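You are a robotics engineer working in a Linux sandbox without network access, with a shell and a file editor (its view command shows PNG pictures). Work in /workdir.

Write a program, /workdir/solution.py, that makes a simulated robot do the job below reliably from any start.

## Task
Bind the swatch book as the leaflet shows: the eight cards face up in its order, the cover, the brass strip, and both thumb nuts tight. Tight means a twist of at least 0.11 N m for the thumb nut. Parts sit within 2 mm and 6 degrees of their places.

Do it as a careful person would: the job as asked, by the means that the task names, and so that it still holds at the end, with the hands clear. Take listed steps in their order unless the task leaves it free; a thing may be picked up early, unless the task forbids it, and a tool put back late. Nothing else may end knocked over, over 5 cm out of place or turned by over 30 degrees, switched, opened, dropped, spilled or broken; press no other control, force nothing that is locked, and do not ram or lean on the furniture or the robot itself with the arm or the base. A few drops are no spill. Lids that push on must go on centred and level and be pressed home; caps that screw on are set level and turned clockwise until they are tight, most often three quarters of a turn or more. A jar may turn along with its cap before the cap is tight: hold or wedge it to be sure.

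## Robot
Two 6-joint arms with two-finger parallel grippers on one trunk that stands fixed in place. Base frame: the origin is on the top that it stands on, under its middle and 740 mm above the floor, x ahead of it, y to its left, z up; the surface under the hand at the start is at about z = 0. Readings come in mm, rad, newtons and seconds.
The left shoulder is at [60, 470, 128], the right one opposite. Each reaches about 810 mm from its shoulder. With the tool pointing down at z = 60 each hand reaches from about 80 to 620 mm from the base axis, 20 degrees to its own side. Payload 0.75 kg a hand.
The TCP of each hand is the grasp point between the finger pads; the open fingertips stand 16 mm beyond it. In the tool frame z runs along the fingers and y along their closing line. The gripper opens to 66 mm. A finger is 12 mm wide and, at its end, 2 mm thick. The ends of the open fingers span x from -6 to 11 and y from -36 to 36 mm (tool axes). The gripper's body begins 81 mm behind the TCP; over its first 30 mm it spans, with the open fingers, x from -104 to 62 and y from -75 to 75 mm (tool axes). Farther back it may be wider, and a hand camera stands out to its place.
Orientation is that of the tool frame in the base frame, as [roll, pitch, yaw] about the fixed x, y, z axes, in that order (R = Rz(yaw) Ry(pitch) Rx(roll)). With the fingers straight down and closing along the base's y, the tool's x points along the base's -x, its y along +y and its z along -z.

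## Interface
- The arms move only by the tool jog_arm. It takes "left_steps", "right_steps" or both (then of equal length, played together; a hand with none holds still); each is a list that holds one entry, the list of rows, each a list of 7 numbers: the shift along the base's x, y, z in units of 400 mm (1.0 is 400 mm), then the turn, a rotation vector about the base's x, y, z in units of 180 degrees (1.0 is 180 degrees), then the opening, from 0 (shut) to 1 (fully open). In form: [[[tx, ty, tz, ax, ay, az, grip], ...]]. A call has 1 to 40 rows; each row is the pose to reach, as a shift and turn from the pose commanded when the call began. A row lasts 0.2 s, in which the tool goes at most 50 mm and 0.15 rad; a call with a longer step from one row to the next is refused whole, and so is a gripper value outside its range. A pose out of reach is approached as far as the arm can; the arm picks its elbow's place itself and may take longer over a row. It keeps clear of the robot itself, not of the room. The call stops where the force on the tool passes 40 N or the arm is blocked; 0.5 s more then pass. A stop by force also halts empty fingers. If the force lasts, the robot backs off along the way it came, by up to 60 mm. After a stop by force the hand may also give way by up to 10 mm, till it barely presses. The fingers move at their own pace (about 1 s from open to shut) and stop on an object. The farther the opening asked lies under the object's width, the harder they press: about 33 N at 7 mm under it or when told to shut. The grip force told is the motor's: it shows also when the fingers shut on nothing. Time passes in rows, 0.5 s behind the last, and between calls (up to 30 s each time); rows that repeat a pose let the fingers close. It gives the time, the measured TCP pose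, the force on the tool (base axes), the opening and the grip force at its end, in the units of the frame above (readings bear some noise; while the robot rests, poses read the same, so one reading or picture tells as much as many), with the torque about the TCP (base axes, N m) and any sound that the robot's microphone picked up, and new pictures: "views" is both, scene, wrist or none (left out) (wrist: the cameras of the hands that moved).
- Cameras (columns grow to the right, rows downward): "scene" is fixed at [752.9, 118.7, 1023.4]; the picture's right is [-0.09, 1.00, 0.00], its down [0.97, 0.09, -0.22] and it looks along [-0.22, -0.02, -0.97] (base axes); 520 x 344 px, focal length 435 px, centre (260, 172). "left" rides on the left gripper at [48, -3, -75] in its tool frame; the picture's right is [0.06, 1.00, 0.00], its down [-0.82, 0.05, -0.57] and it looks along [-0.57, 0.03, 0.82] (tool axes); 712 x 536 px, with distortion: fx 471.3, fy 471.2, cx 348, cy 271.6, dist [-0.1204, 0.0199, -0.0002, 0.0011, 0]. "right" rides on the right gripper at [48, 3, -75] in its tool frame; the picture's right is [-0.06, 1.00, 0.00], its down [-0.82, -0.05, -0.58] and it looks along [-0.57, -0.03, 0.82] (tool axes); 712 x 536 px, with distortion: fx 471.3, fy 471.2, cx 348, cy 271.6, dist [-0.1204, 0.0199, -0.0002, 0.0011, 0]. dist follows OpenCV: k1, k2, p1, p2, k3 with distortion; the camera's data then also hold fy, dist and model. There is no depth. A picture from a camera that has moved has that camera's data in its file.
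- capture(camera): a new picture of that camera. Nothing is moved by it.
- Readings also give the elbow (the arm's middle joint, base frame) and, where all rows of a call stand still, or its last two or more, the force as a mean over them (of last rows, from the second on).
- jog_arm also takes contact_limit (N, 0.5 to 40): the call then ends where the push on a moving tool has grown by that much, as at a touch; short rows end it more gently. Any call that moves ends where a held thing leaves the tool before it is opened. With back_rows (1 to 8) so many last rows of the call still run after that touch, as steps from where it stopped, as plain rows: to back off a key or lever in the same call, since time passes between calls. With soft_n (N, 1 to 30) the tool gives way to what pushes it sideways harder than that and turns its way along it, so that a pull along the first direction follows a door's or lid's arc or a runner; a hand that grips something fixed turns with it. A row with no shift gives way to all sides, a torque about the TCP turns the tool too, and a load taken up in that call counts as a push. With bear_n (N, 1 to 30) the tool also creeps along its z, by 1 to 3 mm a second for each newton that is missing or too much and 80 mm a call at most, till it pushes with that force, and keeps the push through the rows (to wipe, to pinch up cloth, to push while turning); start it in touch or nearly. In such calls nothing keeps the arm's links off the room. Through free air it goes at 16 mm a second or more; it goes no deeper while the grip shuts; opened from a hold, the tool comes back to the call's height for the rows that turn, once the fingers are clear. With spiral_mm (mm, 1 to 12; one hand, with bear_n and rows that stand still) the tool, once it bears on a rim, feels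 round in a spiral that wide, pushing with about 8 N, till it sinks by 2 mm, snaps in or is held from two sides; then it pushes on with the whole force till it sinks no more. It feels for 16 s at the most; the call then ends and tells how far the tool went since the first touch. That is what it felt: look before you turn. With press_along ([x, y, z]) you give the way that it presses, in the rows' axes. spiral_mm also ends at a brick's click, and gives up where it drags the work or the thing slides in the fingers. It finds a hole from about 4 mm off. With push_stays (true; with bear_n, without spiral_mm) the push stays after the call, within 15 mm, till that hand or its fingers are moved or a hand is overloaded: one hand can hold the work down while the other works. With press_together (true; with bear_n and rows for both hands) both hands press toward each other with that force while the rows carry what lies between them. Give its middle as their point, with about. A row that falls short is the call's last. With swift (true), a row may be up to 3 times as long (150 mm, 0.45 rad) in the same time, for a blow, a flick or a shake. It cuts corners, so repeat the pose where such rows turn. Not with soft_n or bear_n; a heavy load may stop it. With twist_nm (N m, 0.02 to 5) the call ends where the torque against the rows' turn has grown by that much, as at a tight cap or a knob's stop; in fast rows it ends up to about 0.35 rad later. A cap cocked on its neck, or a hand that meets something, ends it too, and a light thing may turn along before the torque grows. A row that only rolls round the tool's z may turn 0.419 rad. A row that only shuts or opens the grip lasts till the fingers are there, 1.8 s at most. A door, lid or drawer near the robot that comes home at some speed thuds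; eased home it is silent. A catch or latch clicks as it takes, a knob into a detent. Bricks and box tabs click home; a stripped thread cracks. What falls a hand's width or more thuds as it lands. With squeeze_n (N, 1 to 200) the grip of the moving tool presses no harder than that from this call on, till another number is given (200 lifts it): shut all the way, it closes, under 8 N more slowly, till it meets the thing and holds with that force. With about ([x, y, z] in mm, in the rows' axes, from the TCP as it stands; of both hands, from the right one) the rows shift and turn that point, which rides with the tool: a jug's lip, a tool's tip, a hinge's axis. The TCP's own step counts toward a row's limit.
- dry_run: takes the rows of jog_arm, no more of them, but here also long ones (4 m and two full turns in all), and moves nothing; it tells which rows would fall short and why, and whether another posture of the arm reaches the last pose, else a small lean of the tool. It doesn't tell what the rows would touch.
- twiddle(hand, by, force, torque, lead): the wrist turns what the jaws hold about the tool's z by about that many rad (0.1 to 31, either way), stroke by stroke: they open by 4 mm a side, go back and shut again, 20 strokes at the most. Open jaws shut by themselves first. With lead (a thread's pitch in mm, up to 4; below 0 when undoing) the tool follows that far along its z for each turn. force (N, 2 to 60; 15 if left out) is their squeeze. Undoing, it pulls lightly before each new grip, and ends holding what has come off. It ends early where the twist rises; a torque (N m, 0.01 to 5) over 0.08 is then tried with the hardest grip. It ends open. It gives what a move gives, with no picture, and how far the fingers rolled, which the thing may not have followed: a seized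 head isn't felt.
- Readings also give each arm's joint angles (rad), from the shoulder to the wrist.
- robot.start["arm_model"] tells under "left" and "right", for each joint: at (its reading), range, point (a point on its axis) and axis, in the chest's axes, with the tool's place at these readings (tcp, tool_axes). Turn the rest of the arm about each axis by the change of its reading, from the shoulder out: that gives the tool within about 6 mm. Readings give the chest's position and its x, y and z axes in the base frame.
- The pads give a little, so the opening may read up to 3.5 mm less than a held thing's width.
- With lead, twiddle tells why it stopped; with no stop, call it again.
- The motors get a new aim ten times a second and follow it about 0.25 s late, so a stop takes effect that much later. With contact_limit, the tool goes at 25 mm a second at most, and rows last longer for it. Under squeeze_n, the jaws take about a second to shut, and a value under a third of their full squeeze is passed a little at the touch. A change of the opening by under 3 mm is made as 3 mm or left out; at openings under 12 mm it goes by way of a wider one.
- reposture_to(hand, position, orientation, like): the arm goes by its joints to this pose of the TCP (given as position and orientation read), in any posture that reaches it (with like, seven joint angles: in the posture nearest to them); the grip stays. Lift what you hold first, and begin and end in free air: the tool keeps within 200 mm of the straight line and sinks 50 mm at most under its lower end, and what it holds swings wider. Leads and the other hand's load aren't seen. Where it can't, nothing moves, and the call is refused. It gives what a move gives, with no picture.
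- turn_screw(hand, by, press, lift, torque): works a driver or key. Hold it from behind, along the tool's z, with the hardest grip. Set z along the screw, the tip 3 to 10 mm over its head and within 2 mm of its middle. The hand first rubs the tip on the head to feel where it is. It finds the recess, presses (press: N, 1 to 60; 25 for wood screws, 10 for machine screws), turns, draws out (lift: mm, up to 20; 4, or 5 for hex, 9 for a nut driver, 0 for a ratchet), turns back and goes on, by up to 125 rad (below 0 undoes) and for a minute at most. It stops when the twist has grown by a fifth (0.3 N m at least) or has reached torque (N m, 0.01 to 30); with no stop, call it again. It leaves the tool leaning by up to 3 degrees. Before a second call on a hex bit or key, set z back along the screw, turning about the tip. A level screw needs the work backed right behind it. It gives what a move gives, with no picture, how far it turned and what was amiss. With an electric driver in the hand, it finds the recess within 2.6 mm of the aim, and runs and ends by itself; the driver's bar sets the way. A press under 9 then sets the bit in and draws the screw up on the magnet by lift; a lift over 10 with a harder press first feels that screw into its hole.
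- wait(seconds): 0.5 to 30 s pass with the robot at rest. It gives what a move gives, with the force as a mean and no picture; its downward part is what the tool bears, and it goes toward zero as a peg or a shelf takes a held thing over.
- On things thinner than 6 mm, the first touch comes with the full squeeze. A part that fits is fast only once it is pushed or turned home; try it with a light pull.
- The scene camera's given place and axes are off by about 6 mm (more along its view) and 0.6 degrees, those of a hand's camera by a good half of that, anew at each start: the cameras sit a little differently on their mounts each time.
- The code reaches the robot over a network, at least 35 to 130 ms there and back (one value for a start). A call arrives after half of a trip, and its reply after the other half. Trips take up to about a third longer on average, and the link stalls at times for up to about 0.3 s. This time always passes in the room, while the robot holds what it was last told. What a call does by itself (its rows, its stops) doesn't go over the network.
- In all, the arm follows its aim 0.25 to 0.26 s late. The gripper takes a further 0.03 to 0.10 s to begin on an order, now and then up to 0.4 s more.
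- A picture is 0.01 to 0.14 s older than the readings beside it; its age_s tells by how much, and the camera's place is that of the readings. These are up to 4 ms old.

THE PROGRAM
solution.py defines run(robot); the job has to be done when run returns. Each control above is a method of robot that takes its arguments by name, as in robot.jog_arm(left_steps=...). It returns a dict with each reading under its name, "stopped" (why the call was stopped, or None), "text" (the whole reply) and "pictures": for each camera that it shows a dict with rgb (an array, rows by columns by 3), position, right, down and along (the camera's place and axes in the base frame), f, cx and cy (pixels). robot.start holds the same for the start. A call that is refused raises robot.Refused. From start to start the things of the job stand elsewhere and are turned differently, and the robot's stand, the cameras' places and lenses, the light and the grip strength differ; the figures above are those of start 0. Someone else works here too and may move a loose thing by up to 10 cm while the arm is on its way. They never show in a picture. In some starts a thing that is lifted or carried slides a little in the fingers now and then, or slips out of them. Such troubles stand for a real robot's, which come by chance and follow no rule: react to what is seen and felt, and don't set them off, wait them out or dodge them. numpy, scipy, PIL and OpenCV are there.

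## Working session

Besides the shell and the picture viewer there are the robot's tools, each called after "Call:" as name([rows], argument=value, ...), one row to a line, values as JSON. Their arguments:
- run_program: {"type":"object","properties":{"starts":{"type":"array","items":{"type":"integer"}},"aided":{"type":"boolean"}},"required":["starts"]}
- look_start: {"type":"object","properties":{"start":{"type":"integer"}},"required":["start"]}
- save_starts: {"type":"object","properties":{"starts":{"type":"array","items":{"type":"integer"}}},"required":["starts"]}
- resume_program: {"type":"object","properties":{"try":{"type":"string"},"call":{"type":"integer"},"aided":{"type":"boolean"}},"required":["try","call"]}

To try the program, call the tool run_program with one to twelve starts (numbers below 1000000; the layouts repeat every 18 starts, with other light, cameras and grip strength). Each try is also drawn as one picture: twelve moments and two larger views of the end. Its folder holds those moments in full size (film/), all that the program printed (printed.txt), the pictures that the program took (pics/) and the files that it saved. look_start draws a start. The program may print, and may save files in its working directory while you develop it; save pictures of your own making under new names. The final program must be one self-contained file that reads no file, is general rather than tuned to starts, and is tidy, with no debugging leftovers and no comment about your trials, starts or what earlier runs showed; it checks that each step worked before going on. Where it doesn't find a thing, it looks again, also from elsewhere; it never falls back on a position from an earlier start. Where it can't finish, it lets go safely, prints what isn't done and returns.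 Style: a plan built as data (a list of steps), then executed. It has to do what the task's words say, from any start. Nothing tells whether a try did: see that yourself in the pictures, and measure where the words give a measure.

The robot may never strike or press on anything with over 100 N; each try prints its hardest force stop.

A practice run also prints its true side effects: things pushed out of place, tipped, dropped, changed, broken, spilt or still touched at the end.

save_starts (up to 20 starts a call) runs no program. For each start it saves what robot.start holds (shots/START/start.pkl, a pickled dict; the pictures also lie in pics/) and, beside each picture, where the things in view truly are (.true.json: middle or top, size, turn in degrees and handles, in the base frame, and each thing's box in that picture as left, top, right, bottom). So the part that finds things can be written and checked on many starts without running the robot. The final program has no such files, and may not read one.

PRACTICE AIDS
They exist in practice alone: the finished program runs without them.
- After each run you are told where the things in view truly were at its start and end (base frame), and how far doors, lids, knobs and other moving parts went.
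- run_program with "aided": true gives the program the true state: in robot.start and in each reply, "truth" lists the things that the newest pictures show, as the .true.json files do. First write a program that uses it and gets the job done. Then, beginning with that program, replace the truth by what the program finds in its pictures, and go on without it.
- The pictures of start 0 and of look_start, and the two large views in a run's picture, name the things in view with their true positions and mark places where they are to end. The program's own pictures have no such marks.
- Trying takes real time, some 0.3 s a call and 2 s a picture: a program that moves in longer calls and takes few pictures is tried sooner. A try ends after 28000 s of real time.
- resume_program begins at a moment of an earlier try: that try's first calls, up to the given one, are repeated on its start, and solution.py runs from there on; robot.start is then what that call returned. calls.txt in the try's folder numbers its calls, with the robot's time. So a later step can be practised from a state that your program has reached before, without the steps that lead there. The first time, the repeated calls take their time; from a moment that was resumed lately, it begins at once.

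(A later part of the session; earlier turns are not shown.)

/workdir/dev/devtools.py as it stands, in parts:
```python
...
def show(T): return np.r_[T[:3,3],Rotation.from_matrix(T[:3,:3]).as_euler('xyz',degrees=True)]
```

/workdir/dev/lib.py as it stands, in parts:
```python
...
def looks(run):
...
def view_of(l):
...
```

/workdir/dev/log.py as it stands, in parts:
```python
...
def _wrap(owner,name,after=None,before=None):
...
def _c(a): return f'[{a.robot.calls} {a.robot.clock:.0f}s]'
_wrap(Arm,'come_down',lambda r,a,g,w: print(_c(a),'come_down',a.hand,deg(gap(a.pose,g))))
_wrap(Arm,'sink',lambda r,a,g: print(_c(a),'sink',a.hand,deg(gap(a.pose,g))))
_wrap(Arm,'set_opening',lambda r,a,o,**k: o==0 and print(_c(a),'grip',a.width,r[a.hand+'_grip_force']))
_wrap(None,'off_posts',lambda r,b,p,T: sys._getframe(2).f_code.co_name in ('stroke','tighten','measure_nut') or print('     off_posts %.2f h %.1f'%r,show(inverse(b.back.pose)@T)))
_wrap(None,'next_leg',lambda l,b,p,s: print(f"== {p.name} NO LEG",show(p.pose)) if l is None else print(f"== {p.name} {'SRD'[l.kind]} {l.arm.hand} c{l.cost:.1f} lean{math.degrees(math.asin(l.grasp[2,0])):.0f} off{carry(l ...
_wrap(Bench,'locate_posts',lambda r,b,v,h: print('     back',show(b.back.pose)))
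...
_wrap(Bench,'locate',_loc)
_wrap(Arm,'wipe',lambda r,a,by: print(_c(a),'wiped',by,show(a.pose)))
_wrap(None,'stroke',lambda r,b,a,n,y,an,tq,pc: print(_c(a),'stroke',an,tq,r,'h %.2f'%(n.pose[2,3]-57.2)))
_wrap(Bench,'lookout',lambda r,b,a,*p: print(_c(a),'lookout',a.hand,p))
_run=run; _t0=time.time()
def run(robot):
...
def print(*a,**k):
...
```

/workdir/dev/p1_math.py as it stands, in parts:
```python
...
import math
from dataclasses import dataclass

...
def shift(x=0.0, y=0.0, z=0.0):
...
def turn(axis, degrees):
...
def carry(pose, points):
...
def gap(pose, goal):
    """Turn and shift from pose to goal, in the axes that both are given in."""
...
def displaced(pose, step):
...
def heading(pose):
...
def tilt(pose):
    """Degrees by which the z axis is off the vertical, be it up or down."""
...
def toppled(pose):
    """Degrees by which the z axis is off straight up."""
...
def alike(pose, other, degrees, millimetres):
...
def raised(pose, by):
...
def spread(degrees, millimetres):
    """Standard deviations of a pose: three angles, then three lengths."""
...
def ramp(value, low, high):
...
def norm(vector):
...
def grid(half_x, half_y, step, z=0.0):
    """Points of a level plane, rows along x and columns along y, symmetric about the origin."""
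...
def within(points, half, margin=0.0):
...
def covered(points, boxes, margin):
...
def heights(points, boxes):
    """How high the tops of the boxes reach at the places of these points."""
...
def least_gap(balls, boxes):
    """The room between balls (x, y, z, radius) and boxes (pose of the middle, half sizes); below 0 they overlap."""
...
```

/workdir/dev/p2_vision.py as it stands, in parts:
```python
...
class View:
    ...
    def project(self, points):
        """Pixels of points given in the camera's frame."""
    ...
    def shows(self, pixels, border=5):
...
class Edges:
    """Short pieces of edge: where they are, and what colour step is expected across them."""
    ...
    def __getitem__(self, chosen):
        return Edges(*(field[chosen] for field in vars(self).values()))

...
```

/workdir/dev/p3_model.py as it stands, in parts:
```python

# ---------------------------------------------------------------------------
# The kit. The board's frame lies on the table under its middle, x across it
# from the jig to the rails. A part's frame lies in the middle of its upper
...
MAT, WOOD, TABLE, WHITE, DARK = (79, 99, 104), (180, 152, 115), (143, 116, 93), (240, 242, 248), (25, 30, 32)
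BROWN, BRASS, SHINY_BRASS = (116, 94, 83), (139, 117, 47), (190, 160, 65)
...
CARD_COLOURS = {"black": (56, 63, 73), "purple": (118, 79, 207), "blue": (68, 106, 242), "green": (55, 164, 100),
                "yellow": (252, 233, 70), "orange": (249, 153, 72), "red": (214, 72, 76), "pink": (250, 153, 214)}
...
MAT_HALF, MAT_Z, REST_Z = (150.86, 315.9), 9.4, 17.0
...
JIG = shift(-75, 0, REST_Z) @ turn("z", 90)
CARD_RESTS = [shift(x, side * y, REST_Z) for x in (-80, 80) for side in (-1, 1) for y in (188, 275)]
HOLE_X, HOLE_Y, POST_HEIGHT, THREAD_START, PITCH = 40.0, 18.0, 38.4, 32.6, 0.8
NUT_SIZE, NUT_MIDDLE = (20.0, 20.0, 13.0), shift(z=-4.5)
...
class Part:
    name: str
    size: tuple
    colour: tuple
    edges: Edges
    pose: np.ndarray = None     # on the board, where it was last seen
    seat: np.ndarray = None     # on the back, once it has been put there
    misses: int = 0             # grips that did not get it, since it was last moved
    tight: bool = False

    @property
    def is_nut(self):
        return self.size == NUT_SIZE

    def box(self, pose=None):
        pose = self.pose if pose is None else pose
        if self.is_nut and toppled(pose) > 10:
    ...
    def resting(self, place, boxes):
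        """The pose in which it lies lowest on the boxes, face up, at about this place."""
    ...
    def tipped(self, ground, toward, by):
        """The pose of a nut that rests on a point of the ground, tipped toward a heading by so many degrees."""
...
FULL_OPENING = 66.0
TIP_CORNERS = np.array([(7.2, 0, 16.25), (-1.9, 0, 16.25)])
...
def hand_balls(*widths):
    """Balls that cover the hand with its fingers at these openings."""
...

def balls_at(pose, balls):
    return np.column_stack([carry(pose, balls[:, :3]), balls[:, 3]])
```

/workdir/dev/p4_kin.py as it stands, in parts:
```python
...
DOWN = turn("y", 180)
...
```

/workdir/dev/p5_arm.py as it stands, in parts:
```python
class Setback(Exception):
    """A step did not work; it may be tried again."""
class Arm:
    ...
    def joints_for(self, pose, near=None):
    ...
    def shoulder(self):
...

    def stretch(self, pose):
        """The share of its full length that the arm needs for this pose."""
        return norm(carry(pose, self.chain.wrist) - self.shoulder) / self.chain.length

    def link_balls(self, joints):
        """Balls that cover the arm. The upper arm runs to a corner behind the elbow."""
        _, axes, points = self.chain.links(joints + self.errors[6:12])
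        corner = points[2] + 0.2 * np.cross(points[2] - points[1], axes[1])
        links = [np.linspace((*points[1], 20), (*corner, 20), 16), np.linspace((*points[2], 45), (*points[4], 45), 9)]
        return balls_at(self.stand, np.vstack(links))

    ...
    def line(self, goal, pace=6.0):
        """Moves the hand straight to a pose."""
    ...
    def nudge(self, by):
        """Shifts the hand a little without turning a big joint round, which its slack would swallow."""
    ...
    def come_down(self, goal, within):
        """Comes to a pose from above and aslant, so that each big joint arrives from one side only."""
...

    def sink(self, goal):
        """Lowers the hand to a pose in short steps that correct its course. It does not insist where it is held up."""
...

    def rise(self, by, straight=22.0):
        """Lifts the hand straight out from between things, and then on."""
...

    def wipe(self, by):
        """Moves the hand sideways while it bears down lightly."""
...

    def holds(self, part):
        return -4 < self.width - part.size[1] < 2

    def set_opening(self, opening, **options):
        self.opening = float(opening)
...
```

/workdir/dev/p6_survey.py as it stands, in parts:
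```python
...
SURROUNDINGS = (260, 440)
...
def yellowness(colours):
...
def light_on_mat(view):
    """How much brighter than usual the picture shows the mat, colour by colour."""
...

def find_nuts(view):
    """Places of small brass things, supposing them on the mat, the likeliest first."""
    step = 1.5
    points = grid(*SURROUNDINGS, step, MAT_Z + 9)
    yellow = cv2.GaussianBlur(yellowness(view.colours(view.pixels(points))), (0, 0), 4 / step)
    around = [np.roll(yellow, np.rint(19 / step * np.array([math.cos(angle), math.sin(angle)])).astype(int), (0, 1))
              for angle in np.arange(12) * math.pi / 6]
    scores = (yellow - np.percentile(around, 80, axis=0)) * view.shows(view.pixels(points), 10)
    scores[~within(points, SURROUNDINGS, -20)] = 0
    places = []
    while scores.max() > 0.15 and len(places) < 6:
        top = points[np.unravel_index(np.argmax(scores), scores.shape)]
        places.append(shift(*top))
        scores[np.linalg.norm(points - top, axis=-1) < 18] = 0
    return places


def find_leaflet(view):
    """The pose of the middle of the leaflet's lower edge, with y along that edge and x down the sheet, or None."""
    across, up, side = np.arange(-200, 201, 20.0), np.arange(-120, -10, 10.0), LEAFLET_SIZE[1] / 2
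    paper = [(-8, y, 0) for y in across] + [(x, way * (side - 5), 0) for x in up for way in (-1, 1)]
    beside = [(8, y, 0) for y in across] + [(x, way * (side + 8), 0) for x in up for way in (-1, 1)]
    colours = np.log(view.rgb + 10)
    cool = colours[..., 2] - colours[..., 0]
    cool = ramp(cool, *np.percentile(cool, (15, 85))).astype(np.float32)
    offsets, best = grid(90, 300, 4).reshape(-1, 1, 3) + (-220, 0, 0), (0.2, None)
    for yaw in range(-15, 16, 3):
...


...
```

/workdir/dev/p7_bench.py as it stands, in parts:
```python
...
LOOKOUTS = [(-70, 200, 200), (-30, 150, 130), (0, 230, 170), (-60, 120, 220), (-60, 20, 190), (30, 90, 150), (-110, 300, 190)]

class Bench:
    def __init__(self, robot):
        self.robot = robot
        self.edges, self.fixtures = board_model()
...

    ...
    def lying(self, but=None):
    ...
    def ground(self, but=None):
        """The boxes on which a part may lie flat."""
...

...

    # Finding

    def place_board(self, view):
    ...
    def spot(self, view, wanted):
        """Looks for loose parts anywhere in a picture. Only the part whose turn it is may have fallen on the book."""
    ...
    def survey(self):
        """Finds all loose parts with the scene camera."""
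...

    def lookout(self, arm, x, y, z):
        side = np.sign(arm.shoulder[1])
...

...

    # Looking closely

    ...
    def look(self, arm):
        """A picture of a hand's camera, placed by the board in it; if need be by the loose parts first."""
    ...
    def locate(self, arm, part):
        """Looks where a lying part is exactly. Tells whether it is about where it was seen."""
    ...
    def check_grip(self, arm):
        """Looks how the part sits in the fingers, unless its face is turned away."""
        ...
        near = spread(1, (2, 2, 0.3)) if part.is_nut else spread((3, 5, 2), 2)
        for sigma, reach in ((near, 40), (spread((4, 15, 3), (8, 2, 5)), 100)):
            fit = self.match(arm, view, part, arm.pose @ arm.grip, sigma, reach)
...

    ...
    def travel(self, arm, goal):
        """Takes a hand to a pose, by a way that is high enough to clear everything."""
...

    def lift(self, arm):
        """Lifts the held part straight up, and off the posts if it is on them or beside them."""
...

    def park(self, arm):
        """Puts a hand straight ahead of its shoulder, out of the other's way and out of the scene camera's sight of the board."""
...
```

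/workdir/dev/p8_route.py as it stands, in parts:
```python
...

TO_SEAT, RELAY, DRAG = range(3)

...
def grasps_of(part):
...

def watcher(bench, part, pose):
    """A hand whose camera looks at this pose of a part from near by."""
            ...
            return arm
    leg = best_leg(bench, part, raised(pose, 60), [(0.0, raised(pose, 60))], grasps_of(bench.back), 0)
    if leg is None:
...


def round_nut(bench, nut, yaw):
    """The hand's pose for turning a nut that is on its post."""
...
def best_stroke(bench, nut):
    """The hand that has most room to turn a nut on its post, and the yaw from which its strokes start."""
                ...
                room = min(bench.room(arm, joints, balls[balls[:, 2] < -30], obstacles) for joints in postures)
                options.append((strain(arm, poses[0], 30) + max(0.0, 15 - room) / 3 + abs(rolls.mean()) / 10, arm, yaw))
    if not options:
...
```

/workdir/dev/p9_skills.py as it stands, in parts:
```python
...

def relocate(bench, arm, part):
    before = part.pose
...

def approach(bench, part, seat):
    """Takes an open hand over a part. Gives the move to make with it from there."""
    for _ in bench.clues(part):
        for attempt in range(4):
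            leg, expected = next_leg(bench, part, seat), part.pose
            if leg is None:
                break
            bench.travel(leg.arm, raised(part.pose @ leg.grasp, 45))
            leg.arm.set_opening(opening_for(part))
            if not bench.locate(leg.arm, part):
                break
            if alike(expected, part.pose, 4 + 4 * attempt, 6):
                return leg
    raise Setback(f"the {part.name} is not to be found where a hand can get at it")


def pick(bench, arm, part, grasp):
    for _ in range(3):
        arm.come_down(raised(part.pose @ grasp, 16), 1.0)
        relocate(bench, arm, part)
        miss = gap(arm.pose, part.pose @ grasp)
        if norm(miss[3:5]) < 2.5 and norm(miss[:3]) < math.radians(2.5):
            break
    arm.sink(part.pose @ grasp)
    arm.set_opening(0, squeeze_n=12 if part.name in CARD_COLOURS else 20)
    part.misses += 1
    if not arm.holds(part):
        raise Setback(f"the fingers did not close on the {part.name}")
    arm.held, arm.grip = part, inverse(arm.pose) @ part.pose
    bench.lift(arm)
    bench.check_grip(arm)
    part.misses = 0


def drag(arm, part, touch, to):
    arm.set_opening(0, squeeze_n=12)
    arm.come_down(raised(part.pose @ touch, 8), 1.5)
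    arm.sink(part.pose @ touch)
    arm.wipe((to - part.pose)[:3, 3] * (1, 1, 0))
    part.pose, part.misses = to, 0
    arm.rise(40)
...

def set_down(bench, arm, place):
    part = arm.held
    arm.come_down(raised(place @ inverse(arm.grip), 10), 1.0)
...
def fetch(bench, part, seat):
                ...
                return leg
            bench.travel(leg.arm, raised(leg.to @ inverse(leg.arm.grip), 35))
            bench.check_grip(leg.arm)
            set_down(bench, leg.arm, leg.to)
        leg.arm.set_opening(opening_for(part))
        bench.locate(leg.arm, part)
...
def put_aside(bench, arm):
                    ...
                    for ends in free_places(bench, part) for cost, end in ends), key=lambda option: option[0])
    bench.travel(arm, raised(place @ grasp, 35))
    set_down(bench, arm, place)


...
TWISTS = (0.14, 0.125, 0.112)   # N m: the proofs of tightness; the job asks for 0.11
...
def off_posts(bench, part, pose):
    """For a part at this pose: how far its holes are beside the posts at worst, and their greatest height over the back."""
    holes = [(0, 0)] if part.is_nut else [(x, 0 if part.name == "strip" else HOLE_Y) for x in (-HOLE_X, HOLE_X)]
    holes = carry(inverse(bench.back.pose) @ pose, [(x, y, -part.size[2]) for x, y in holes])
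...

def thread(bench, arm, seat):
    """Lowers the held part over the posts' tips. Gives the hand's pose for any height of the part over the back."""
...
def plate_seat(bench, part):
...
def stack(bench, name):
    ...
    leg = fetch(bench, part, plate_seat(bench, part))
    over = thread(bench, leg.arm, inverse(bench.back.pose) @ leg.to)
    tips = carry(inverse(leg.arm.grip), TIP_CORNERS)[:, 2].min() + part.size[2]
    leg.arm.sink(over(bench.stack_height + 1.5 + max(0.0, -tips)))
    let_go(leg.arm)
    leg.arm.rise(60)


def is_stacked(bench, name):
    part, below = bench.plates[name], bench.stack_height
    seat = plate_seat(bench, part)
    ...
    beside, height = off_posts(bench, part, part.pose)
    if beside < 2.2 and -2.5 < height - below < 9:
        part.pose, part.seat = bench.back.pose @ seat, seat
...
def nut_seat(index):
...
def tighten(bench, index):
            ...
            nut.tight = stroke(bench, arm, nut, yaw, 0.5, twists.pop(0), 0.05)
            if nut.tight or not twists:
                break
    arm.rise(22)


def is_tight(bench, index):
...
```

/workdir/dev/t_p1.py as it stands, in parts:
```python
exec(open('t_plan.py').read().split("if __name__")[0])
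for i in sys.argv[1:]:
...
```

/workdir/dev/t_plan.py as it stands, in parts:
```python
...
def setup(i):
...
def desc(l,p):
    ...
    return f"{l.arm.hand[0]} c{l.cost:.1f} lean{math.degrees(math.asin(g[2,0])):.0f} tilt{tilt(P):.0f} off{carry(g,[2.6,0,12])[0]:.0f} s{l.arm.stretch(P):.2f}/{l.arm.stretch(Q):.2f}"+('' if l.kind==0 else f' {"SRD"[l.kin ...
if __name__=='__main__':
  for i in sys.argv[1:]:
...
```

```bash
cd /workdir/dev; mkdir -p bak032; cp p[0-9a]_*.py log.py bak032/
python3 - <<'EOF'
import re
def sub(f,a,b,n=1):
    s=open(f).read(); assert s.count(a)>=1,(f,a); assert n!=1 or s.count(a)==1,(f,a,s.count(a)); open(f,'w').write(s.replace(a,b))
def between(f,a,b,new):
    s=open(f).read(); i=s.index(a); j=s.index(b,i) if b else len(s); open(f,'w').write(s[:i]+new+s[j:])
sub('p1_math.py','from dataclasses import dataclass','from dataclasses import dataclass, field')
sub('p2_vision.py','Edges(*(field[chosen] for field in vars(self).values()))','Edges(*(column[chosen] for column in vars(self).values()))')
sub('p3_model.py','''    misses: int = 0             # grips that did not get it, since it was last moved
''','''    missed: list = field(default_factory=list)      # poses of a hand that did not get it
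''')
sub('p3_model.py','''def balls_at(pose, balls):''','''def finger_balls(*widths):
    balls = hand_balls(*widths)
    return balls[balls[:, 2] > -60]


def balls_at(pose, balls):''')
between('p5_arm.py','    def stretch(self, pose):','    def link_balls','''    def stretch(self, poses):
        """The share of its full length that the arm needs for these poses."""
        wrists = poses[..., :3, :3] @ self.chain.wrist + poses[..., :3, 3]
        return np.linalg.norm(wrists - self.shoulder, axis=-1) / self.chain.length

''')
between('p5_arm.py','    def sink(self, goal):','    def rise(','''    def sink(self, goal, insist=6.0):
        """Lowers the hand to a pose in short steps that correct its course. Gives by how much it is held up.

        It gives up where its command lies that far under it.
        """
        ordered = self.pose[2, 3]
        while True:
            miss = goal[:3, 3] - self.pose[:3, 3]
            drop = min(-miss[2], 5.0, ordered - max(goal[2, 3] - 4, self.pose[2, 3] - insist - 2))
            if drop < 0.7:
                return -miss[2]
            self.nudge((0.6 * miss[0], 0.6 * miss[1], -drop))
            ordered -= drop

''')
between('p5_arm.py','    def wipe(self, by):','    def set_opening','''    def holds(self, part):
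        return 0.8 * part.size[1] - 1 < self.width < part.size[1] + 2

''')
between('p6_survey.py','def find_nuts(view):','def find_leaflet','''def find_nuts(view):
    """Places of small brass things, supposing them on the mat, the likeliest first."""
    step = 1.5
    points = grid(*SURROUNDINGS, step, MAT_Z + 9)
    pixels = view.pixels(points)
    colours = np.where(view.shows(pixels, 0)[..., None], view.colours(pixels) / light_on_mat(view), BROWN)
    yellow = cv2.GaussianBlur(yellowness(colours), (0, 0), 4 / step)
    around = [np.roll(yellow, np.rint(19 / step * np.array([math.cos(angle), math.sin(angle)])).astype(int), (0, 1))
              for angle in np.arange(12) * math.pi / 6]
    scores = (yellow - np.percentile(around, 80, axis=0)) * (yellow > yellowness(np.array(WOOD)))
    scores[~within(points, SURROUNDINGS, -20)] = 0
    places = []
    while scores.max() > 0.15 and len(places) < 6:
        top = points[np.unravel_index(np.argmax(scores), scores.shape)]
        places.append(shift(*top))
        scores[np.linalg.norm(points - top, axis=-1) < 18] = 0
    return places


def brassiness(view, point):
    """How yellow the picture is around a point."""
    pixels = view.project(carry(inverse(view.pose), point) + grid(6, 6, 2))
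    return np.percentile(yellowness(view.colours(pixels) / light_on_mat(view)), 60)


''')
between('p7_bench.py','    def lookout(self','    # Looking closely','''    def lookouts(self, arm):
        """Pictures of the board by a hand's camera, from one place after another."""
        side = np.sign(arm.shoulder[1])
        for x, y, z in LOOKOUTS:
            pose = shift(x, side * y, z) @ turn("z", -side * 30) @ DOWN
            if arm.joints_for(pose) is not None:
                self.travel(arm, pose)
                yield self.look(arm)

    def get_bearings(self, arm):
        if not any(len(arm.sightings) >= 3 for _ in self.lookouts(arm)):
            raise Setback(f"the {arm.hand} camera does not make out the board")

    def clues(self, part):
        """Pauses whenever it has a place for a part: where it was, then by the scene camera, then by those of the hands."""
        if part.pose is not None:
            yield
        part.pose = None
        self.survey()
        if part.pose is not None:
            yield
        for view in itertools.chain(*map(self.lookouts, self.arms)):
            part.pose = None
            self.spot(view, [part])
            if part.pose is not None:
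                yield

''')
sub('p7_bench.py','''    # Finding
''','''    def holes(self, part, pose):
        """For a part at this pose: how far each of its holes is beside a post, and how high it is over the back."""
        holes = [(0, 0)] if part.is_nut else [(x, 0 if part.name == "strip" else HOLE_Y) for x in (-HOLE_X, HOLE_X)]
        holes = carry(inverse(self.back.pose) @ pose, [(x, y, -part.size[2]) for x, y in holes])
        return np.hypot(np.abs(holes[:, 0]) - HOLE_X, holes[:, 1] - HOLE_Y), holes[:, 2]

    def threaded(self, part, pose):
        """For each hole of a part at this pose, whether a post goes through it."""
        beside, height = self.holes(part, pose)
        return (beside < 4) & (height < POST_HEIGHT - 3)

    # Finding
''')
sub('p7_bench.py','''        for sigma, reach in ((near, 40), (spread((4, 15, 3), (8, 2, 5)), 100)):''','''        for sigma, reach in ((near, 40), (spread((4, 15, 3), (8, 2, 5)), 100), (spread((15, 15, 3), (8, 2, 8)), 100)):''')
between('p7_bench.py','    def lift(self, arm):','    def park','''    def hover(self, part, pose, height):
        """A pose of the hand raised by a height, or by more till its fingers have room to be off course."""
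        obstacles, balls = self.obstacles(part), finger_balls(0, opening_for(part))
        while height < 50 and least_gap(balls_at(raised(pose, height), balls), obstacles) < 6:
            height += 4
        return raised(pose, height)

    def lift(self, arm):
        """Lifts the held part away from what it leans on, and off the posts if it is on them or beside them."""
        part, pose = arm.held, arm.pose @ arm.grip
        if not part.is_nut and tilt(pose) > STEEP and not self.threaded(part, pose).any():
            arm.line(shift(*10 * pose[:3, 2]) @ arm.pose)
        near = covered(np.array([post[:3, 3] for post, _ in self.posts]), [part.box(pose)], 12).any()
        rise = max(22.0, near * (self.back.pose[2, 3] + POST_HEIGHT + 8 - carry(pose, part.underside())[:, 2].min()))
        arm.rise(rise, rise)

''')
sub('p7_bench.py','''

class Bench:''','''STEEP = 12.0    # degrees from which a plate counts as leaning


def opening_for(part):
    return min(FULL_OPENING, part.size[1] + 14)


class Bench:''')

between('p8_route.py','TO_SEAT, RELAY, DRAG','def watcher','''TO_SEAT, RELAY, PUSH, PRESS = range(4)


@dataclass
class Leg:
    """One move of a part."""
    cost: float
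    arm: Arm
    grasp: np.ndarray       # the hand's pose in the part's frame
    to: np.ndarray          # the part's pose at the end
    kind: int = TO_SEAT


RELAY_COST = 4.0
NUT_RELEASES = [(0, 0.0), (18, 1.5), (43, 6.0), (90, 18.0)]     # tilts at which a nut may be set down, with their costs
STROKE, CLEAR_OF_NUT = 3.0, 36.0


def plate_grasps(part, leans=range(-35, 36, 5), offsets=(0, 12, 24, 42)):
    """Grips across a plate, with their costs. The fingertips reach below it, or stand on what it lies on."""
    heavy = 1.0 if part.name in CARD_COLOURS else 2.0
    offsets = sorted({side * offset for offset in offsets for side in (-1, 1)})
    for flip, lean, offset, (dip, cost) in itertools.product((0, 180), leans, offsets, ((4.0, 0.0), (0.0, 3.0))):
        hand = turn("z", flip) @ DOWN @ turn("y", lean)
        tips = carry(hand, TIP_CORNERS)
        depth = part.size[2] + dip * (1 + abs(lean) / 100) + tips[:, 2].min()
        yield cost * (1 + abs(lean) / 10) + heavy * (offset / 30) ** 2, shift(offset - tips[:, 0].mean(), 0, -depth) @ hand


def makeshift_grasps(part):
    """Grips for a plate that is hemmed in or leans: nearer its end, off centre, or more upright than it is."""
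    low = -np.sign(part.pose[2, 1])
    edge = shift(0, low * part.size[1] / 2, -part.size[2])
    rolls = [roll for roll in (0, 15, 30) if roll < tilt(part.pose) + 6]
    for (cost, grasp), aside, roll in itertools.product(plate_grasps(part, range(-30, 31, 15), (0, 20, 42, 54)), (0, -3.5, 3.5), rolls):
        narrower = low * part.size[1] / 2 * (1 - math.cos(math.radians(roll)))
        yield cost + 2 + abs(aside) / 2 + roll / 10, edge @ turn("x", low * roll) @ inverse(edge) @ shift(y=aside + narrower) @ grasp


def nut_grasps(leans):
    """Grips across a nut's head, with their costs. Without a lean the hand's axis is the nut's."""
    for yaw, lean, (depth, cost) in itertools.product(range(0, 360, 15), leans, ((5.2, 0.0), (2.5, 3.0))):
        hand = turn("z", yaw) @ DOWN @ turn("y", lean)
        yield cost + min((lean / 60) ** 2, 2), NUT_MIDDLE @ hand @ shift(-min(abs(lean) / 20, 2.6), 0, depth - TIP_CORNERS[0, 2])


def touches(part, point):
    """Poses of the shut hand, in a part's frame, that have its tip at a point of the board."""
    for yaw, lean in itertools.product(range(0, 360, 30), range(-30, 31, 15)):
        hand = turn("z", yaw) @ DOWN @ turn("y", lean)
        tips = carry(hand, TIP_CORNERS)
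        yield 0.0, inverse(part.pose) @ shift(*np.subtract(point, (*tips[:, :2].mean(0), tips[:, 2].min()))) @ hand


def strain(arm, poses, rise):
    """What speaks against poses of the hand: a lean, a slanting view, an arm near its full stretch."""
    stretch = arm.stretch(raised(poses, rise))
    lean, slant = (np.degrees(np.arccos(np.clip(-each[..., 2, 2], -1, 1))) for each in (poses, poses @ arm.mount))
    cost = (lean / 25) ** 2 + (np.maximum(slant - 36, 0) / 20) ** 2 + 3 * ramp(stretch, 0.94, 0.982) ** 2
    return np.where((stretch > 0.982) | (lean > 53), np.inf, cost)


def crowding(arm, pose, balls, obstacles, give):
    """What speaks against a pose of the hand for lack of room, if it may be held up by so much."""
    room = least_gap(balls_at(raised(pose, give), balls), obstacles)
    joints = arm.joints_for(pose) if room > 0.3 else None
    if joints is None or abs(joints[5]) > 2.9:
        return math.inf
    elbow_room = least_gap(arm.link_balls(joints), obstacles)
    if elbow_room < 0:
        return math.inf
    return (max(3.3 - room, 0.0) / 1.5) ** 2 + (max(18 - elbow_room, 0.0) / 4) ** 2 + (joints[5] / 4) ** 2


def best_leg(bench, part, start, ends, grasps, kind=TO_SEAT, rise=35.0, limit=40.0):
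    """The cheapest way to take a part from a pose to any of the ends with one grip, or None.

    Ends and grips come with their costs; poses of the hand that have failed cost more.
    """
    obstacles = bench.obstacles(part)
    balls = hand_balls(part.size[1], opening_for(part)) if kind in (TO_SEAT, RELAY) else hand_balls(0)
    give = {TO_SEAT: 9.0, RELAY: 9.0 if part.is_nut else 30.0}.get(kind, 3.3)
    (costs, grasps), (extras, ends) = (map(np.array, zip(*entries)) for entries in (grasps, ends))
    for missed in part.missed:
        costs = costs + 8 * np.exp(-np.sum(((start @ grasps - missed) * (2, 2, 2, 0.05)) ** 2, (1, 2)))
    totals = np.array([costs + strain(arm, start @ grasps, 45) + extras[:, None] + strain(arm, ends[:, None] @ grasps, rise)
                       for arm in bench.arms])
    best, at_start = None, {}
    for side, end, grasp in zip(*np.unravel_index(np.argsort(totals, axis=None), totals.shape)):
        arm, cost = bench.arms[side], totals[side, end, grasp]
        if cost >= limit:
            break
        if (side, grasp) not in at_start:
            at_start[side, grasp] = crowding(arm, start @ grasps[grasp], balls, obstacles, 3.3)
        cost += at_start[side, grasp]
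        if cost < limit:
            cost += crowding(arm, ends[end] @ grasps[grasp], balls, obstacles, give)
        if cost < limit:
            best, limit = Leg(cost, arm, grasps[grasp], ends[end], kind), cost
    return best


def free_places(bench, part):
    """Where a part can be put down for a while, each place with its poses and their costs, the best pose first."""
    others = [other.box() for other in bench.lying(part)]
    if not part.is_nut:
        return [[(0.0, rest @ shift(z=part.size[2]) @ turn("z", yaw))] for rest in CARD_RESTS for yaw in (0, 180)
                if not covered(carry(rest, grid(66, 33, 11)), others, 4).any()]
    points, spots = grid(100, 140, 10, MAT_Z).reshape(-1, 3), []
    for point in sorted(points[~covered(points, bench.fixtures + others, 28)], key=lambda point: norm(point[:2] - JIG[:2, 3])):
        if len(spots) < 3 and all(norm(point - spot) > 70 for spot in spots):
            spots.append(point)
    over = toppled(part.pose)
    spins = range(0, 360, 45) if over > 165 else [math.degrees(math.atan2(part.pose[2, 1], -part.pose[2, 0])) * (over > 6)]
    releases = [(by, cost) for by, cost in NUT_RELEASES if over - 105 < by < over + 10]
    return [[(cost, part.tipped(spot, toward, by) @ turn("z", spin)) for by, cost in releases
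             for toward in range(0, 360, 30) for spin in spins] for spot in spots]


def best_carry(bench, part, seat):
    """The next carry that brings a part to its seat on the back, or None. One that leans is first laid level."""
    turns = range(0, 360, 15) if part.is_nut else (0, 180) if part.name == "strip" else (0,)
    seats = [(0.0, bench.back.pose @ seat @ turn("z", yaw)) for yaw in turns]
    final = list(nut_grasps([0]) if part.is_nut else plate_grasps(part))
    rise = POST_HEIGHT + part.size[2] + 24 - seat[2, 3]
    leaning = toppled(part.pose) > (6 if part.is_nut else STEEP)
    direct = None if leaning else best_leg(bench, part, part.pose, seats, final, TO_SEAT, rise)
    limit, relays = direct.cost if direct else 70.0, []
    for ends in free_places(bench, part):
        onward = best_leg(bench, part, ends[0][1], seats, final, TO_SEAT, rise, limit - RELAY_COST)
        rest = RELAY_COST + (onward.cost if onward else 2 * RELAY_COST if leaning and part.is_nut else 50.0)
        relays += [(cost + rest, end) for cost, end in ends if cost + rest < limit]
    if not relays:
        return direct
    reach = 50 + 10 * round(toppled(part.pose) / 10)
    grasps = list(nut_grasps(range(-reach, reach + 1, 10))) if part.is_nut else final + list(makeshift_grasps(part))
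    return best_leg(bench, part, part.pose, relays, grasps, RELAY, limit=limit) or direct


def best_push(bench, part):
    """The way to push a plate along itself, with the shut fingers, to where its far end has room for a grip, or None."""
    boxes, fingers = bench.ground(part) + bench.posts, finger_balls(part.size[1], opening_for(part))
    underside = balls_at(part.pose, np.pad(part.underside(4.0), ((0, 0), (0, 1))))
    sunk, best = min(least_gap(underside, boxes), 0.0), None
    for end, swerve, length in itertools.product((-1, 1), (0, -15, 15), (30, 45)):
        way = turn("z", heading(part.pose) + swerve + 90 * (1 + end))
        steps = [shift(*carry(way, (distance, 0, 0))) for distance in np.linspace(0, length, 10)]
        tip = carry(part.pose, (end * (part.size[0] / 2 + 10), 0, 0))
        lane = np.vstack([carry(step, tip + grid(6, 6, 3).reshape(-1, 3)) for step in steps])
        dip = min(12.0, tip[2] - heights(lane, boxes).max() - 2.5)
        if dip > 1.5 and min(least_gap(balls_at(step, underside), boxes) for step in steps) > sunk - 2:
            to = steps[-1] @ part.pose
            room = least_gap(balls_at(shift(*carry(to, (-end * 48, 0, 16))) @ way @ DOWN, fingers), boxes)
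            cost = max(0.0, 3 - room) + abs(swerve) / 10 + length / 30
            best = best_leg(bench, part, part.pose, [(cost, to)], list(touches(part, tip - (0, 0, dip))), PUSH,
                            limit=best.cost if best else 40.0) or best
    return best


def best_press(bench, part, seat):
    """The way to press a plate that hangs on the posts down to its seat, or None."""
    top = POST_HEIGHT + 4
    tip = carry(bench.back.pose, (0, HOLE_Y + 1, top))
    return best_leg(bench, part, part.pose, [(0.0, raised(part.pose, seat[2, 3] - top))], list(touches(part, tip)), PRESS)


def next_leg(bench, part, seat):
    """A carry; for a plate that is hemmed in or keeps eluding the fingers a push; for one that is on the posts a press."""
    if part.is_nut:
        return best_carry(bench, part, seat)
    if bench.threaded(part, part.pose).all():
        return best_press(bench, part, seat)
    leg = best_push(bench, part) if len(part.missed) % 4 == 3 else None
    return leg or best_carry(bench, part, seat) or best_push(bench, part)


''')
sub('p8_route.py','''[(0.0, raised(pose, 60))], grasps_of(bench.back), 0)''','''[(0.0, raised(pose, 60))], list(plate_grasps(bench.back)), rise=0)''')
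sub('p8_route.py','''options.append((strain(arm, poses[0], 30) +''','''options.append((float(strain(arm, poses[0], 30)) +''')

between('p9_skills.py','def relocate(','# ---------------------------------------------------------------------------\n# Binding','''def approach(bench, part, seat):
    """Takes an open hand over a part. Gives the move to make with it from there."""
    for _ in bench.clues(part):
        for attempt in range(4):
            leg, expected = next_leg(bench, part, seat), part.pose
            if leg is None:
                break
            bench.travel(leg.arm, raised(part.pose @ leg.grasp, 45))
            leg.arm.set_opening(opening_for(part))
            if not bench.locate(leg.arm, part):
                part.missed.append(part.pose @ leg.grasp)
                break
            if alike(expected, part.pose, 4 + 4 * attempt, 6):
                return leg
    raise Setback(f"the {part.name} is not to be found where a hand can get at it")


def close_in(bench, arm, part, grasp):
    """Lowers the open fingers round a part. Tells whether it was there and nothing held them up."""
    for _ in range(3):
        expected = part.pose
        arm.come_down(bench.hover(part, part.pose @ grasp, 16), 1.0)
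        if not bench.locate(arm, part) or not alike(expected, part.pose, 20, 10):
            return False
        miss = gap(arm.pose, part.pose @ grasp)
        if norm(miss[3:5]) < 2.5 and norm(miss[:3]) < math.radians(2.5):
            break
    return arm.sink(part.pose @ grasp) < 4.5


def pick(bench, arm, part, grasp):
    """Grips a part and lifts it. Tells whether that worked; if not, the hand is open above it."""
    part.missed.append(part.pose @ grasp)
    if close_in(bench, arm, part, grasp):
        arm.set_opening(0, squeeze_n=12 if part.name in CARD_COLOURS else 20)
        if arm.holds(part):
            grip = inverse(arm.pose) @ part.pose
            arm.held, arm.grip = part, shift(y=-part.box(grip)[0][1, 3]) @ grip
            bench.lift(arm)
            bench.check_grip(arm)
            part.missed.clear()
            return True
        arm.set_opening(opening_for(part))
    arm.rise(40)
    return False


def poke(bench, part, leg):
    """Pushes a plate along, or presses it down, with the shut fingers."""
    arm, start, end = leg.arm, part.pose @ leg.grasp, leg.to @ leg.grasp
    part.missed.append(start)
    arm.set_opening(0, squeeze_n=12)
    arm.come_down(bench.hover(part, start, 16), 1.0)
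    if leg.kind == PRESS:
        arm.sink(end)
        part.pose = bench.back.pose @ plate_seat(bench, part)
    elif arm.sink(start) < 2:
        for share in (0.25, 0.5, 0.75, 1.0):
            arm.line(displaced(start, share * gap(start, end)), 3.0)
        part.pose = shift(*-6 * gap(start, end)[3:] / norm(gap(start, end)[3:])) @ leg.to
    arm.rise(40, 40)
    arm.set_opening(opening_for(part))


def let_go(arm):
    part = arm.held
    arm.set_opening(opening_for(part))
    part.pose, arm.held = arm.pose @ arm.grip, None


def set_down(bench, arm, place):
    """Takes the held part to a free place and lets go of it there."""
    part = arm.held
    bench.travel(arm, bench.hover(part, place @ inverse(arm.grip), 35))
    bench.check_grip(arm)
    arm.come_down(bench.hover(part, place @ inverse(arm.grip), 10), 1.0)
    arm.sink(raised(place @ inverse(arm.grip), 1.0))
    let_go(arm)
    if toppled(part.pose) < 30:
        part.pose = part.resting(part.box()[0], bench.ground(part))
    arm.rise(40)


def fetch(bench, part, seat):
    """Gets a part into a hand that can take it to its seat. Gives that carry, or None if it is on the posts already."""
    for _ in range(8):
        leg = approach(bench, part, seat)
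        if leg.kind in (PUSH, PRESS):
            poke(bench, part, leg)
            if leg.kind == PRESS:
                return None
        elif pick(bench, leg.arm, part, leg.grasp):
            if leg.kind == TO_SEAT:
                return leg
            set_down(bench, leg.arm, leg.to)
        bench.locate(leg.arm, part)
    raise Setback(f"the {part.name} does not come within reach")


def put_aside(bench, arm):
    part = arm.held
    bench.lift(arm)
    part.pose, grasp = arm.pose @ arm.grip, inverse(arm.grip)
    obstacles, balls = bench.obstacles(part), hand_balls(part.size[1], opening_for(part))
    _, place = min(((cost + strain(arm, end @ grasp, 35) + crowding(arm, end @ grasp, balls, obstacles, 30.0), end)
                    for ends in free_places(bench, part) for cost, end in ends), key=lambda option: option[0])
    set_down(bench, arm, place)


''')
sub('p9_skills.py','''    bench.travel(arm, bench.hover(part, place @ inverse(arm.grip), 35))
    bench.check_grip(arm)
    arm.come_down(''','''    arm.come_down(''')
sub('p9_skills.py','''    """Takes the held part to a free place and lets go of it there."""
''','')
sub('p9_skills.py','''            set_down(bench, leg.arm, leg.to)
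''','''            bench.travel(leg.arm, raised(leg.to @ inverse(leg.arm.grip), 35))
            bench.check_grip(leg.arm)
            set_down(bench, leg.arm, leg.to)
''')
sub('p9_skills.py','''    set_down(bench, arm, place)
''','''    bench.travel(arm, raised(place @ grasp, 35))
    set_down(bench, arm, place)
''')
between('p9_skills.py','    holes = [(0, 0)] if part.is_nut','def thread(','''    beside, height = bench.holes(part, pose)
    return float(beside.max()), float(height.max())


''')
between('p9_skills.py','    over = thread(bench, leg.arm, inverse(bench.back.pose) @ leg.to)\n    tips','def is_stacked','''    if leg:
        over = thread(bench, leg.arm, inverse(bench.back.pose) @ leg.to)
        tips = carry(inverse(leg.arm.grip), TIP_CORNERS)[:, 2].min() + part.size[2]
        leg.arm.sink(over(bench.stack_height + 1.5 + max(0.0, -tips)), insist=12.0)
        let_go(leg.arm)
        leg.arm.rise(60)


''')
sub('p9_skills.py','-2.5 < height - below < 9','-2.5 < height - below < 6.5')
sub('p9_skills.py','''            if nut.tight or not twists:
                break
''','''            if nut.tight or not twists:
                break
        else:
            twists = list(TWISTS)
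''')
sub('log.py',"'SRD'[l.kind]","'SRPD'[l.kind]")
sub('log.py',"_wrap(Arm,'wipe',lambda r,a,by: print(_c(a),'wiped',by,show(a.pose)))\n","_wrap(None,'poke',lambda r,b,p,l: print(_c(l.arm),'poked',show(p.pose)))\n_wrap(None,'pick',lambda r,b,a,p,g: r or print(_c(a),'PICK FAILED',p.name))\n")
sub('log.py',"_wrap(Bench,'lookout',lambda r,b,a,*p: print(_c(a),'lookout',a.hand,p))\n","")
sub('log.py',"lambda r,a,g: print(_c(a),'sink'","lambda r,a,g,**k: print(_c(a),'sink'")
sub('t_plan.py','"SRD"','"SRPD"')
EOF
grep -n "grasps_of\|relocate\|\.misses\|lookout(" p[0-9a]_*.py; nproc; for i in "0 1 2 3 4" "5 6 7 8" "9 10 11 12 13" "14 15 16 17"; do (python3 t_plan.py $i > /tmp/tp_${i%% *}.txt 2>&1 &) ; done; sleep 100; cat /tmp/tp_*.txt
```

```text
2
0 6.8s
   nut: l c4.5 lean10 tilt10 off-2 s0.93/0.91 R via[ 0. 60.] t0 ht10 | l c0.0 lean-0 tilt0 off-2 s0.85/0.87 | 
1 7.5s
   nut: r c12.9 lean10 tilt10 off-0 s0.75/0.91 R via[ -80. -110.] t0 ht10 | l c4.7 lean10 tilt10 off-1 s0.93/0.91 R via[ 0. 60.] t0 ht10 | l c0.0 lean-0 tilt0 off-2 s0.85/0.88 | 
   nut: l c11.9 lean40 tilt40 off1 s0.96/0.84 R via[ 0. 60.] t0 ht40 | l c0.0 lean-0 tilt0 off-2 s0.85/0.78 | 
2 6.0s
   
3 4.6s
   
4 2.6s
   nut: l c10.0 lean40 tilt40 off1 s0.93/0.90 R via[ 0. 60.] t0 ht40 | l c0.0 lean-0 tilt0 off-2 s0.85/0.78 | 
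14 11.2s
   nut: l c5.8 lean20 tilt20 off-0 s0.80/0.90 R via[ 0. 60.] t0 ht20 | l c0.0 lean-0 tilt0 off-2 s0.85/0.78 | 
15 6.4s
   nut: l c6.0 lean20 tilt20 off2 s0.93/0.92 R via[ 0. 60.] t0 ht20 | l c0.0 lean-0 tilt0 off-2 s0.85/0.87 | 
16 5.4s
   
17 4.3s
   nut: l c5.1 lean-10 tilt10 off-2 s0.94/0.79 R via[ 0. 60.] t0 ht10 | l c0.0 lean-0 tilt0 off-2 s0.85/0.78 | 
5 5.7s
   nut: l c11.5 lean40 tilt40 off0 s0.96/0.93 R via[ 0. 60.] t0 ht40 | l c0.0 lean-0 tilt0 off-2 s0.90/0.84 | 
6 4.6s
   nut: l c9.2 lean30 tilt30 off1 s0.96/0.88 R via[ 0. 60.] t0 ht30 | l c0.0 lean-0 tilt0 off-2 s0.85/0.88 | 
7 4.4s
   nut: l c7.5 lean30 tilt30 off1 s0.93/0.92 R via[ 0. 60.] t0 ht30 | l c0.0 lean-0 tilt0 off-2 s0.85/0.78 | 
8 8.1s
   nut: l c7.5 lean30 tilt30 off0 s0.93/0.85 R via[-80. 110.] t0 ht30 | l c0.0 lean-0 tilt0 off-2 s0.70/0.87 | 
9 19.8s
   nut: l c17.8 lean20 tilt20 off2 s0.93/0.92 R via[ 0. 60.] t0 ht20 | l c11.8 lean-0 tilt0 off-2 s0.85/0.87 | 
10 4.4s
   nut: l c10.4 lean40 tilt40 off1 s0.94/0.84 R via[ 0. 60.] t0 ht40 | l c0.0 lean-0 tilt0 off-2 s0.85/0.88 | 
11 2.3s
   
12 3.0s
   nut: r c27.8 lean80 tilt40 off1 s0.97/0.83 R via[ -80. -107.] t43 ht39 | l c6.5 lean30 tilt13 off1 s0.90/0.92 R via[ 0. 60.] t0 ht30 | l c0.0 lean-0 tilt0 off-2 s0.85/0.88 | 
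13 1.7s
   
```

```bash
cd /workdir/dev; python3 - <<'EOF'
exec(open('t_plan.py').read().split("if __name__")[0])
for i in range(18):
    b=setup(i); out=[]
    for k,p in list(b.plates.items())+[('nut',n) for n in b.nuts]:
        if k=='nut': seat=shift((-40,40)[b.nuts.index(p)],18,28+13)
        else: seat=shift(0,18 if k=='strip' else 0,b.stack_height+p.size[2])
        for _ in range(5):
            l=next_leg(b,p,seat)
            e=[least_gap(l.arm.link_balls(l.arm.joints_for(P@l.grasp)),b.leaflet) for P in (p.pose,l.to)]
            if min(e)<25: out.append(f'{k} {desc(l,p)} e{e[0]:.0f}/{e[1]:.0f}')
            p.pose=l.to if (l.kind==0 or k!='nut' or toppled(l.to)>30) else shift(*l.to[:2,3],22.5)
            if l.kind==0: break
        p.seat=seat
    for j,n in enumerate(b.nuts):
        n.pose=b.back.pose@nut_seat(j); a,y=best_stroke(b,n); e=[least_gap(a.link_balls(a.joints_for(raised(round_nut(b,n,y),h))),b.leaflet) for h in (0,30)]
        if min(e)<25: out.append(f'stroke{j} {a.hand} {e}')
    print(i,show(b.arms[0].board)[:2],[a.shoulder.round() for a in b.arms],show(b.leaflet[0][0])[[0,1,5]]); 
    if out: print('   '+'\n   '.join(out))
EOF
```

```text
0 [460. 100.] [array([-400.,  370.,  128.]), array([-400., -570.,  128.])] [-256.65  -23.6     3.  ]
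   black r c6.2 lean-25 tilt25 off-26 s0.73/0.94 e24/61
   nut l c4.5 lean10 tilt10 off-2 s0.93/0.91 R via[ 0. 60.] t0 ht10 e20/88
1 [460. 100.] [array([-400.,  370.,  128.]), array([-400., -570.,  128.])] [-256.65  -44.4    -3.  ]
   nut l c4.7 lean10 tilt10 off-1 s0.93/0.91 R via[ 0. 60.] t0 ht10 e21/73
2 [460.  50.] [array([-400.,  420.,  128.]), array([-400., -520.,  128.])] [-260.74  -28.      0.  ]
3 [460.  50.] [array([-400.,  420.,  128.]), array([-400., -520.,  128.])] [-252.65  -40.4    -3.  ]
   stroke0 left [19.954523993347024, 20.981030030759328]
4 [460. 100.] [array([-400.,  370.,  128.]), array([-400., -570.,  128.])] [-252.65  -16.4    -3.  ]
5 [460.  50.] [array([-400.,  420.,  128.]), array([-400., -520.,  128.])] [-260.65  -28.4    -3.  ]
   nut l c0.4 lean-0 tilt0 off-2 s0.72/0.94 e72/20
   stroke0 left [20.301512379862046, 21.038691836599625]
6 [460. 100.] [array([-400.,  370.,  128.]), array([-400., -570.,  128.])] [-264.65   28.4     3.  ]
7 [460. 100.] [array([-400.,  370.,  128.]), array([-400., -570.,  128.])] [-244.74  -16.      0.  ]
   black r c6.2 lean-25 tilt25 off-26 s0.73/0.94 e25/66
8 [460. 100.] [array([-400.,  370.,  128.]), array([-400., -570.,  128.])] [-256.65  -99.6     3.  ]
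   black r c5.9 lean-20 tilt20 off-43 s0.73/0.94 e17/28
9 [460. 100.] [array([-400.,  370.,  128.]), array([-400., -570.,  128.])] [-252.65   60.4     3.  ]
   black r c4.9 lean25 tilt25 off-44 s0.71/0.91 e19/108
   purple l c0.2 lean-5 tilt5 off0 s0.80/0.81 e67/19
   green l c0.4 lean5 tilt5 off0 s0.90/0.81 e47/23
   orange l c0.2 lean-0 tilt0 off12 s0.56/0.82 e91/19
   red l c0.4 lean5 tilt5 off0 s0.66/0.81 e69/24
   cover l c1.3 lean15 tilt15 off1 s0.90/0.77 e18/39
   nut l c17.8 lean20 tilt20 off2 s0.93/0.92 R via[ 0. 60.] t0 ht20 e23/20
   nut l c11.8 lean-0 tilt0 off-2 s0.85/0.87 e20/4
   stroke0 left [5.300283347559343, 9.49424216133231]
10 [460. 100.] [array([-400.,  370.,  128.]), array([-400., -570.,  128.])] [-244.74   -8.      0.  ]
11 [460. 100.] [array([-400.,  370.,  128.]), array([-400., -570.,  128.])] [-252.74   12.      0.  ]
   nut l c1.5 lean-0 tilt0 off-2 s0.89/0.87 e13/41
12 [460. 100.] [array([-400.,  370.,  128.]), array([-400., -570.,  128.])] [-256.65   16.4     3.  ]
   nut l c6.5 lean30 tilt13 off1 s0.90/0.92 R via[ 0. 60.] t0 ht30 e17/71
13 [460. 100.] [array([-400.,  370.,  128.]), array([-400., -570.,  128.])] [-256.65   -8.4    -3.  ]
14 [460. 100.] [array([-400.,  370.,  128.]), array([-400., -570.,  128.])] [-252.65   52.4     3.  ]
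   purple l c0.1 lean-0 tilt0 off-0 s0.83/0.83 e74/17
   green l c0.4 lean-0 tilt0 off0 s0.87/0.83 e56/21
   orange l c0.0 lean-0 tilt0 off-0 s0.58/0.84 e95/19
   red l c0.4 lean-0 tilt0 off0 s0.63/0.83 e82/23
   cover l c0.8 lean-10 tilt10 off1 s0.92/0.79 e18/38
   nut l c4.1 lean-0 tilt0 off-2 s0.94/0.88 e35/10
   nut l c5.8 lean20 tilt20 off-0 s0.80/0.90 R via[ 0. 60.] t0 ht20 e19/34
   stroke0 left [11.487708576192297, 15.583210067400131]
15 [460. 100.] [array([-400.,  370.,  128.]), array([-400., -570.,  128.])] [-252.74   -4.      0.  ]
16 [460.  50.] [array([-400.,  420.,  128.]), array([-400., -520.,  128.])] [-248.74    0.      0.  ]
   stroke0 left [15.162049265559865, 15.558408974775801]
17 [460. 100.] [array([-400.,  370.,  128.]), array([-400., -570.,  128.])] [-260.65   -3.6     3.  ]
   nut l c0.8 lean-0 tilt0 off-1 s0.94/0.87 e15/52
```

```bash
cd /workdir/dev; python3 - <<'EOF'
def sub(f,a,b,n=1):
    s=open(f).read(); assert s.count(a)==1,(f,a,s.count(a)); open(f,'w').write(s.replace(a,b))
sub('p8_route.py','''    if elbow_room < 0:
        return math.inf
    return (max(3.3 - room, 0.0) / 1.5) ** 2 + (max(18 - elbow_room, 0.0) / 4) ** 2''','''    return (max(3.3 - room, 0.0) / 1.5) ** 2 + (max(20 - elbow_room, 0.0) / 7) ** 2''')
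EOF
ls ../runs | tail -22 | tr '\n' ' '; cat > t_br.py <<'EOF'
exec(open('/workdir/dev/lib.py').read())
for run in sys.argv[1:]:
    L=looks(run); out=[]; wood=[]
    for l,nx in zip(L,L[1:]):
        if 'locate' not in l['who'] or not l['file']: continue
        for k in ('first thumb nut','second thumb nut'):
            P,Q=l['parts'][k][0],nx['parts'][k][0]
            if P is not None and Q is not None and not np.allclose(P,Q) and norm((P-Q)[:3,3])<30:
                v=view_of(l); out.append(f"{brassiness(v,(Q@NUT_MIDDLE)[:3,3]):.2f}"+(f"(t{toppled(Q):.0f} o{l['n']})" if toppled(Q)>5 else ''))
                for c in [(64,25,17),(64,-25,17),(20,25,17),(-110,188,17),(-50,188,17),(-50,-188,17)]:
                    if v.shows(v.pixels(np.array(c,float)),40): wood.append(round(brassiness(v,np.array(c,float)),2))
    print(run,' '.join(out),'wood',max(wood,default=0))
EOF
python3 t_br.py $(ls ../runs | grep -E '^03[0-2]')
```

```text
024_start0 025_start0 026_start0 027_start0 028_start0 029_start20 029_start23 029_start27 030_start20 030_start22 030_start23 030_start24 030_start25 030_start27 031_start1 031_start12 032_start1 032_start12 032_start14 032_start21 032_start23 032_start24 030_start20 -0.08 -0.08 wood 0.3
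030_start22  wood 0
030_start23 0.96 0.99 0.94 0.93 0.96 0.94 0.93 wood 0.37
030_start24 0.94 0.93 0.92 0.92 0.95 0.92 0.93 wood 0.36
030_start25 0.95 0.98 0.95 0.95 0.99 0.93 0.94 wood 0.37
030_start27 0.93 0.93 0.93 0.93 0.91 0.92 0.95 wood 0.38
031_start1  wood 0
031_start12  wood 0
032_start1 0.96 0.98 0.93(t90 o138) 0.89(t96 o139) 0.91(t90 o140) 0.89(t97 o145) 0.86(t92 o146) 0.89(t98 o150) 0.89(t94 o151) 0.90(t93 o152) 0.85(t43 o155) 0.99(t38 o156) 1.11(t43 o157) 1.16(t44 o158) 0.94 0.94 0.94 0.87(t28 o170) 0.87(t22 o171) 0.88(t21 o172) 0.91(t90 o177) 0.87(t90 o178) 0.94(t90 o179) 0.90 0.90 0.90 0.92 0.93 0.91 wood 0.37
032_start12  wood 0
032_start14 0.94 0.96 0.96 0.95 0.88 0.86 0.89 0.90 0.96 0.97 0.96 0.97 0.93 0.95 wood 0.38
032_start21  wood 0
032_start23 0.95 0.99 0.38(t108 o166) 0.40(t109 o169) 0.39(t109 o176) 0.40(t110 o181) 0.39(t110 o186) 0.41(t108 o190) 0.38(t108 o193) 0.39(t109 o200) 0.41(t108 o212) 0.40(t113 o213) 0.39(t122 o214) 0.35(t131 o215) 0.36(t35 o219) 0.40(t109 o220) 0.38(t108 o223) -0.13(t29 o224) 0.41(t110 o229) 0.39(t109 o232) 0.36(t109 o241) 0.40(t108 o245) 0.40(t108 o246) 0.41(t111 o247) 0.38 0.40(t106 o254) 0.38(t123 o255) 0.39(t110 o258) 0.37(t109 o271) 0.39(t109 o283) 0.37(t109 o292) wood 0.34
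032_start24 0.93 0.93 0.92 0.94 0.96 0.92 0.91 0.91 0.90 0.96(t178 o148) 0.91(t179 o149) 0.85(t91 o153) 0.80(t91 o154) 0.85(t92 o155) 0.92 0.92 0.92 0.91 0.93 0.91(t88 o172) 0.82(t90 o173) 0.87(t90 o174) 0.89 0.91 0.91 wood 0.36
```

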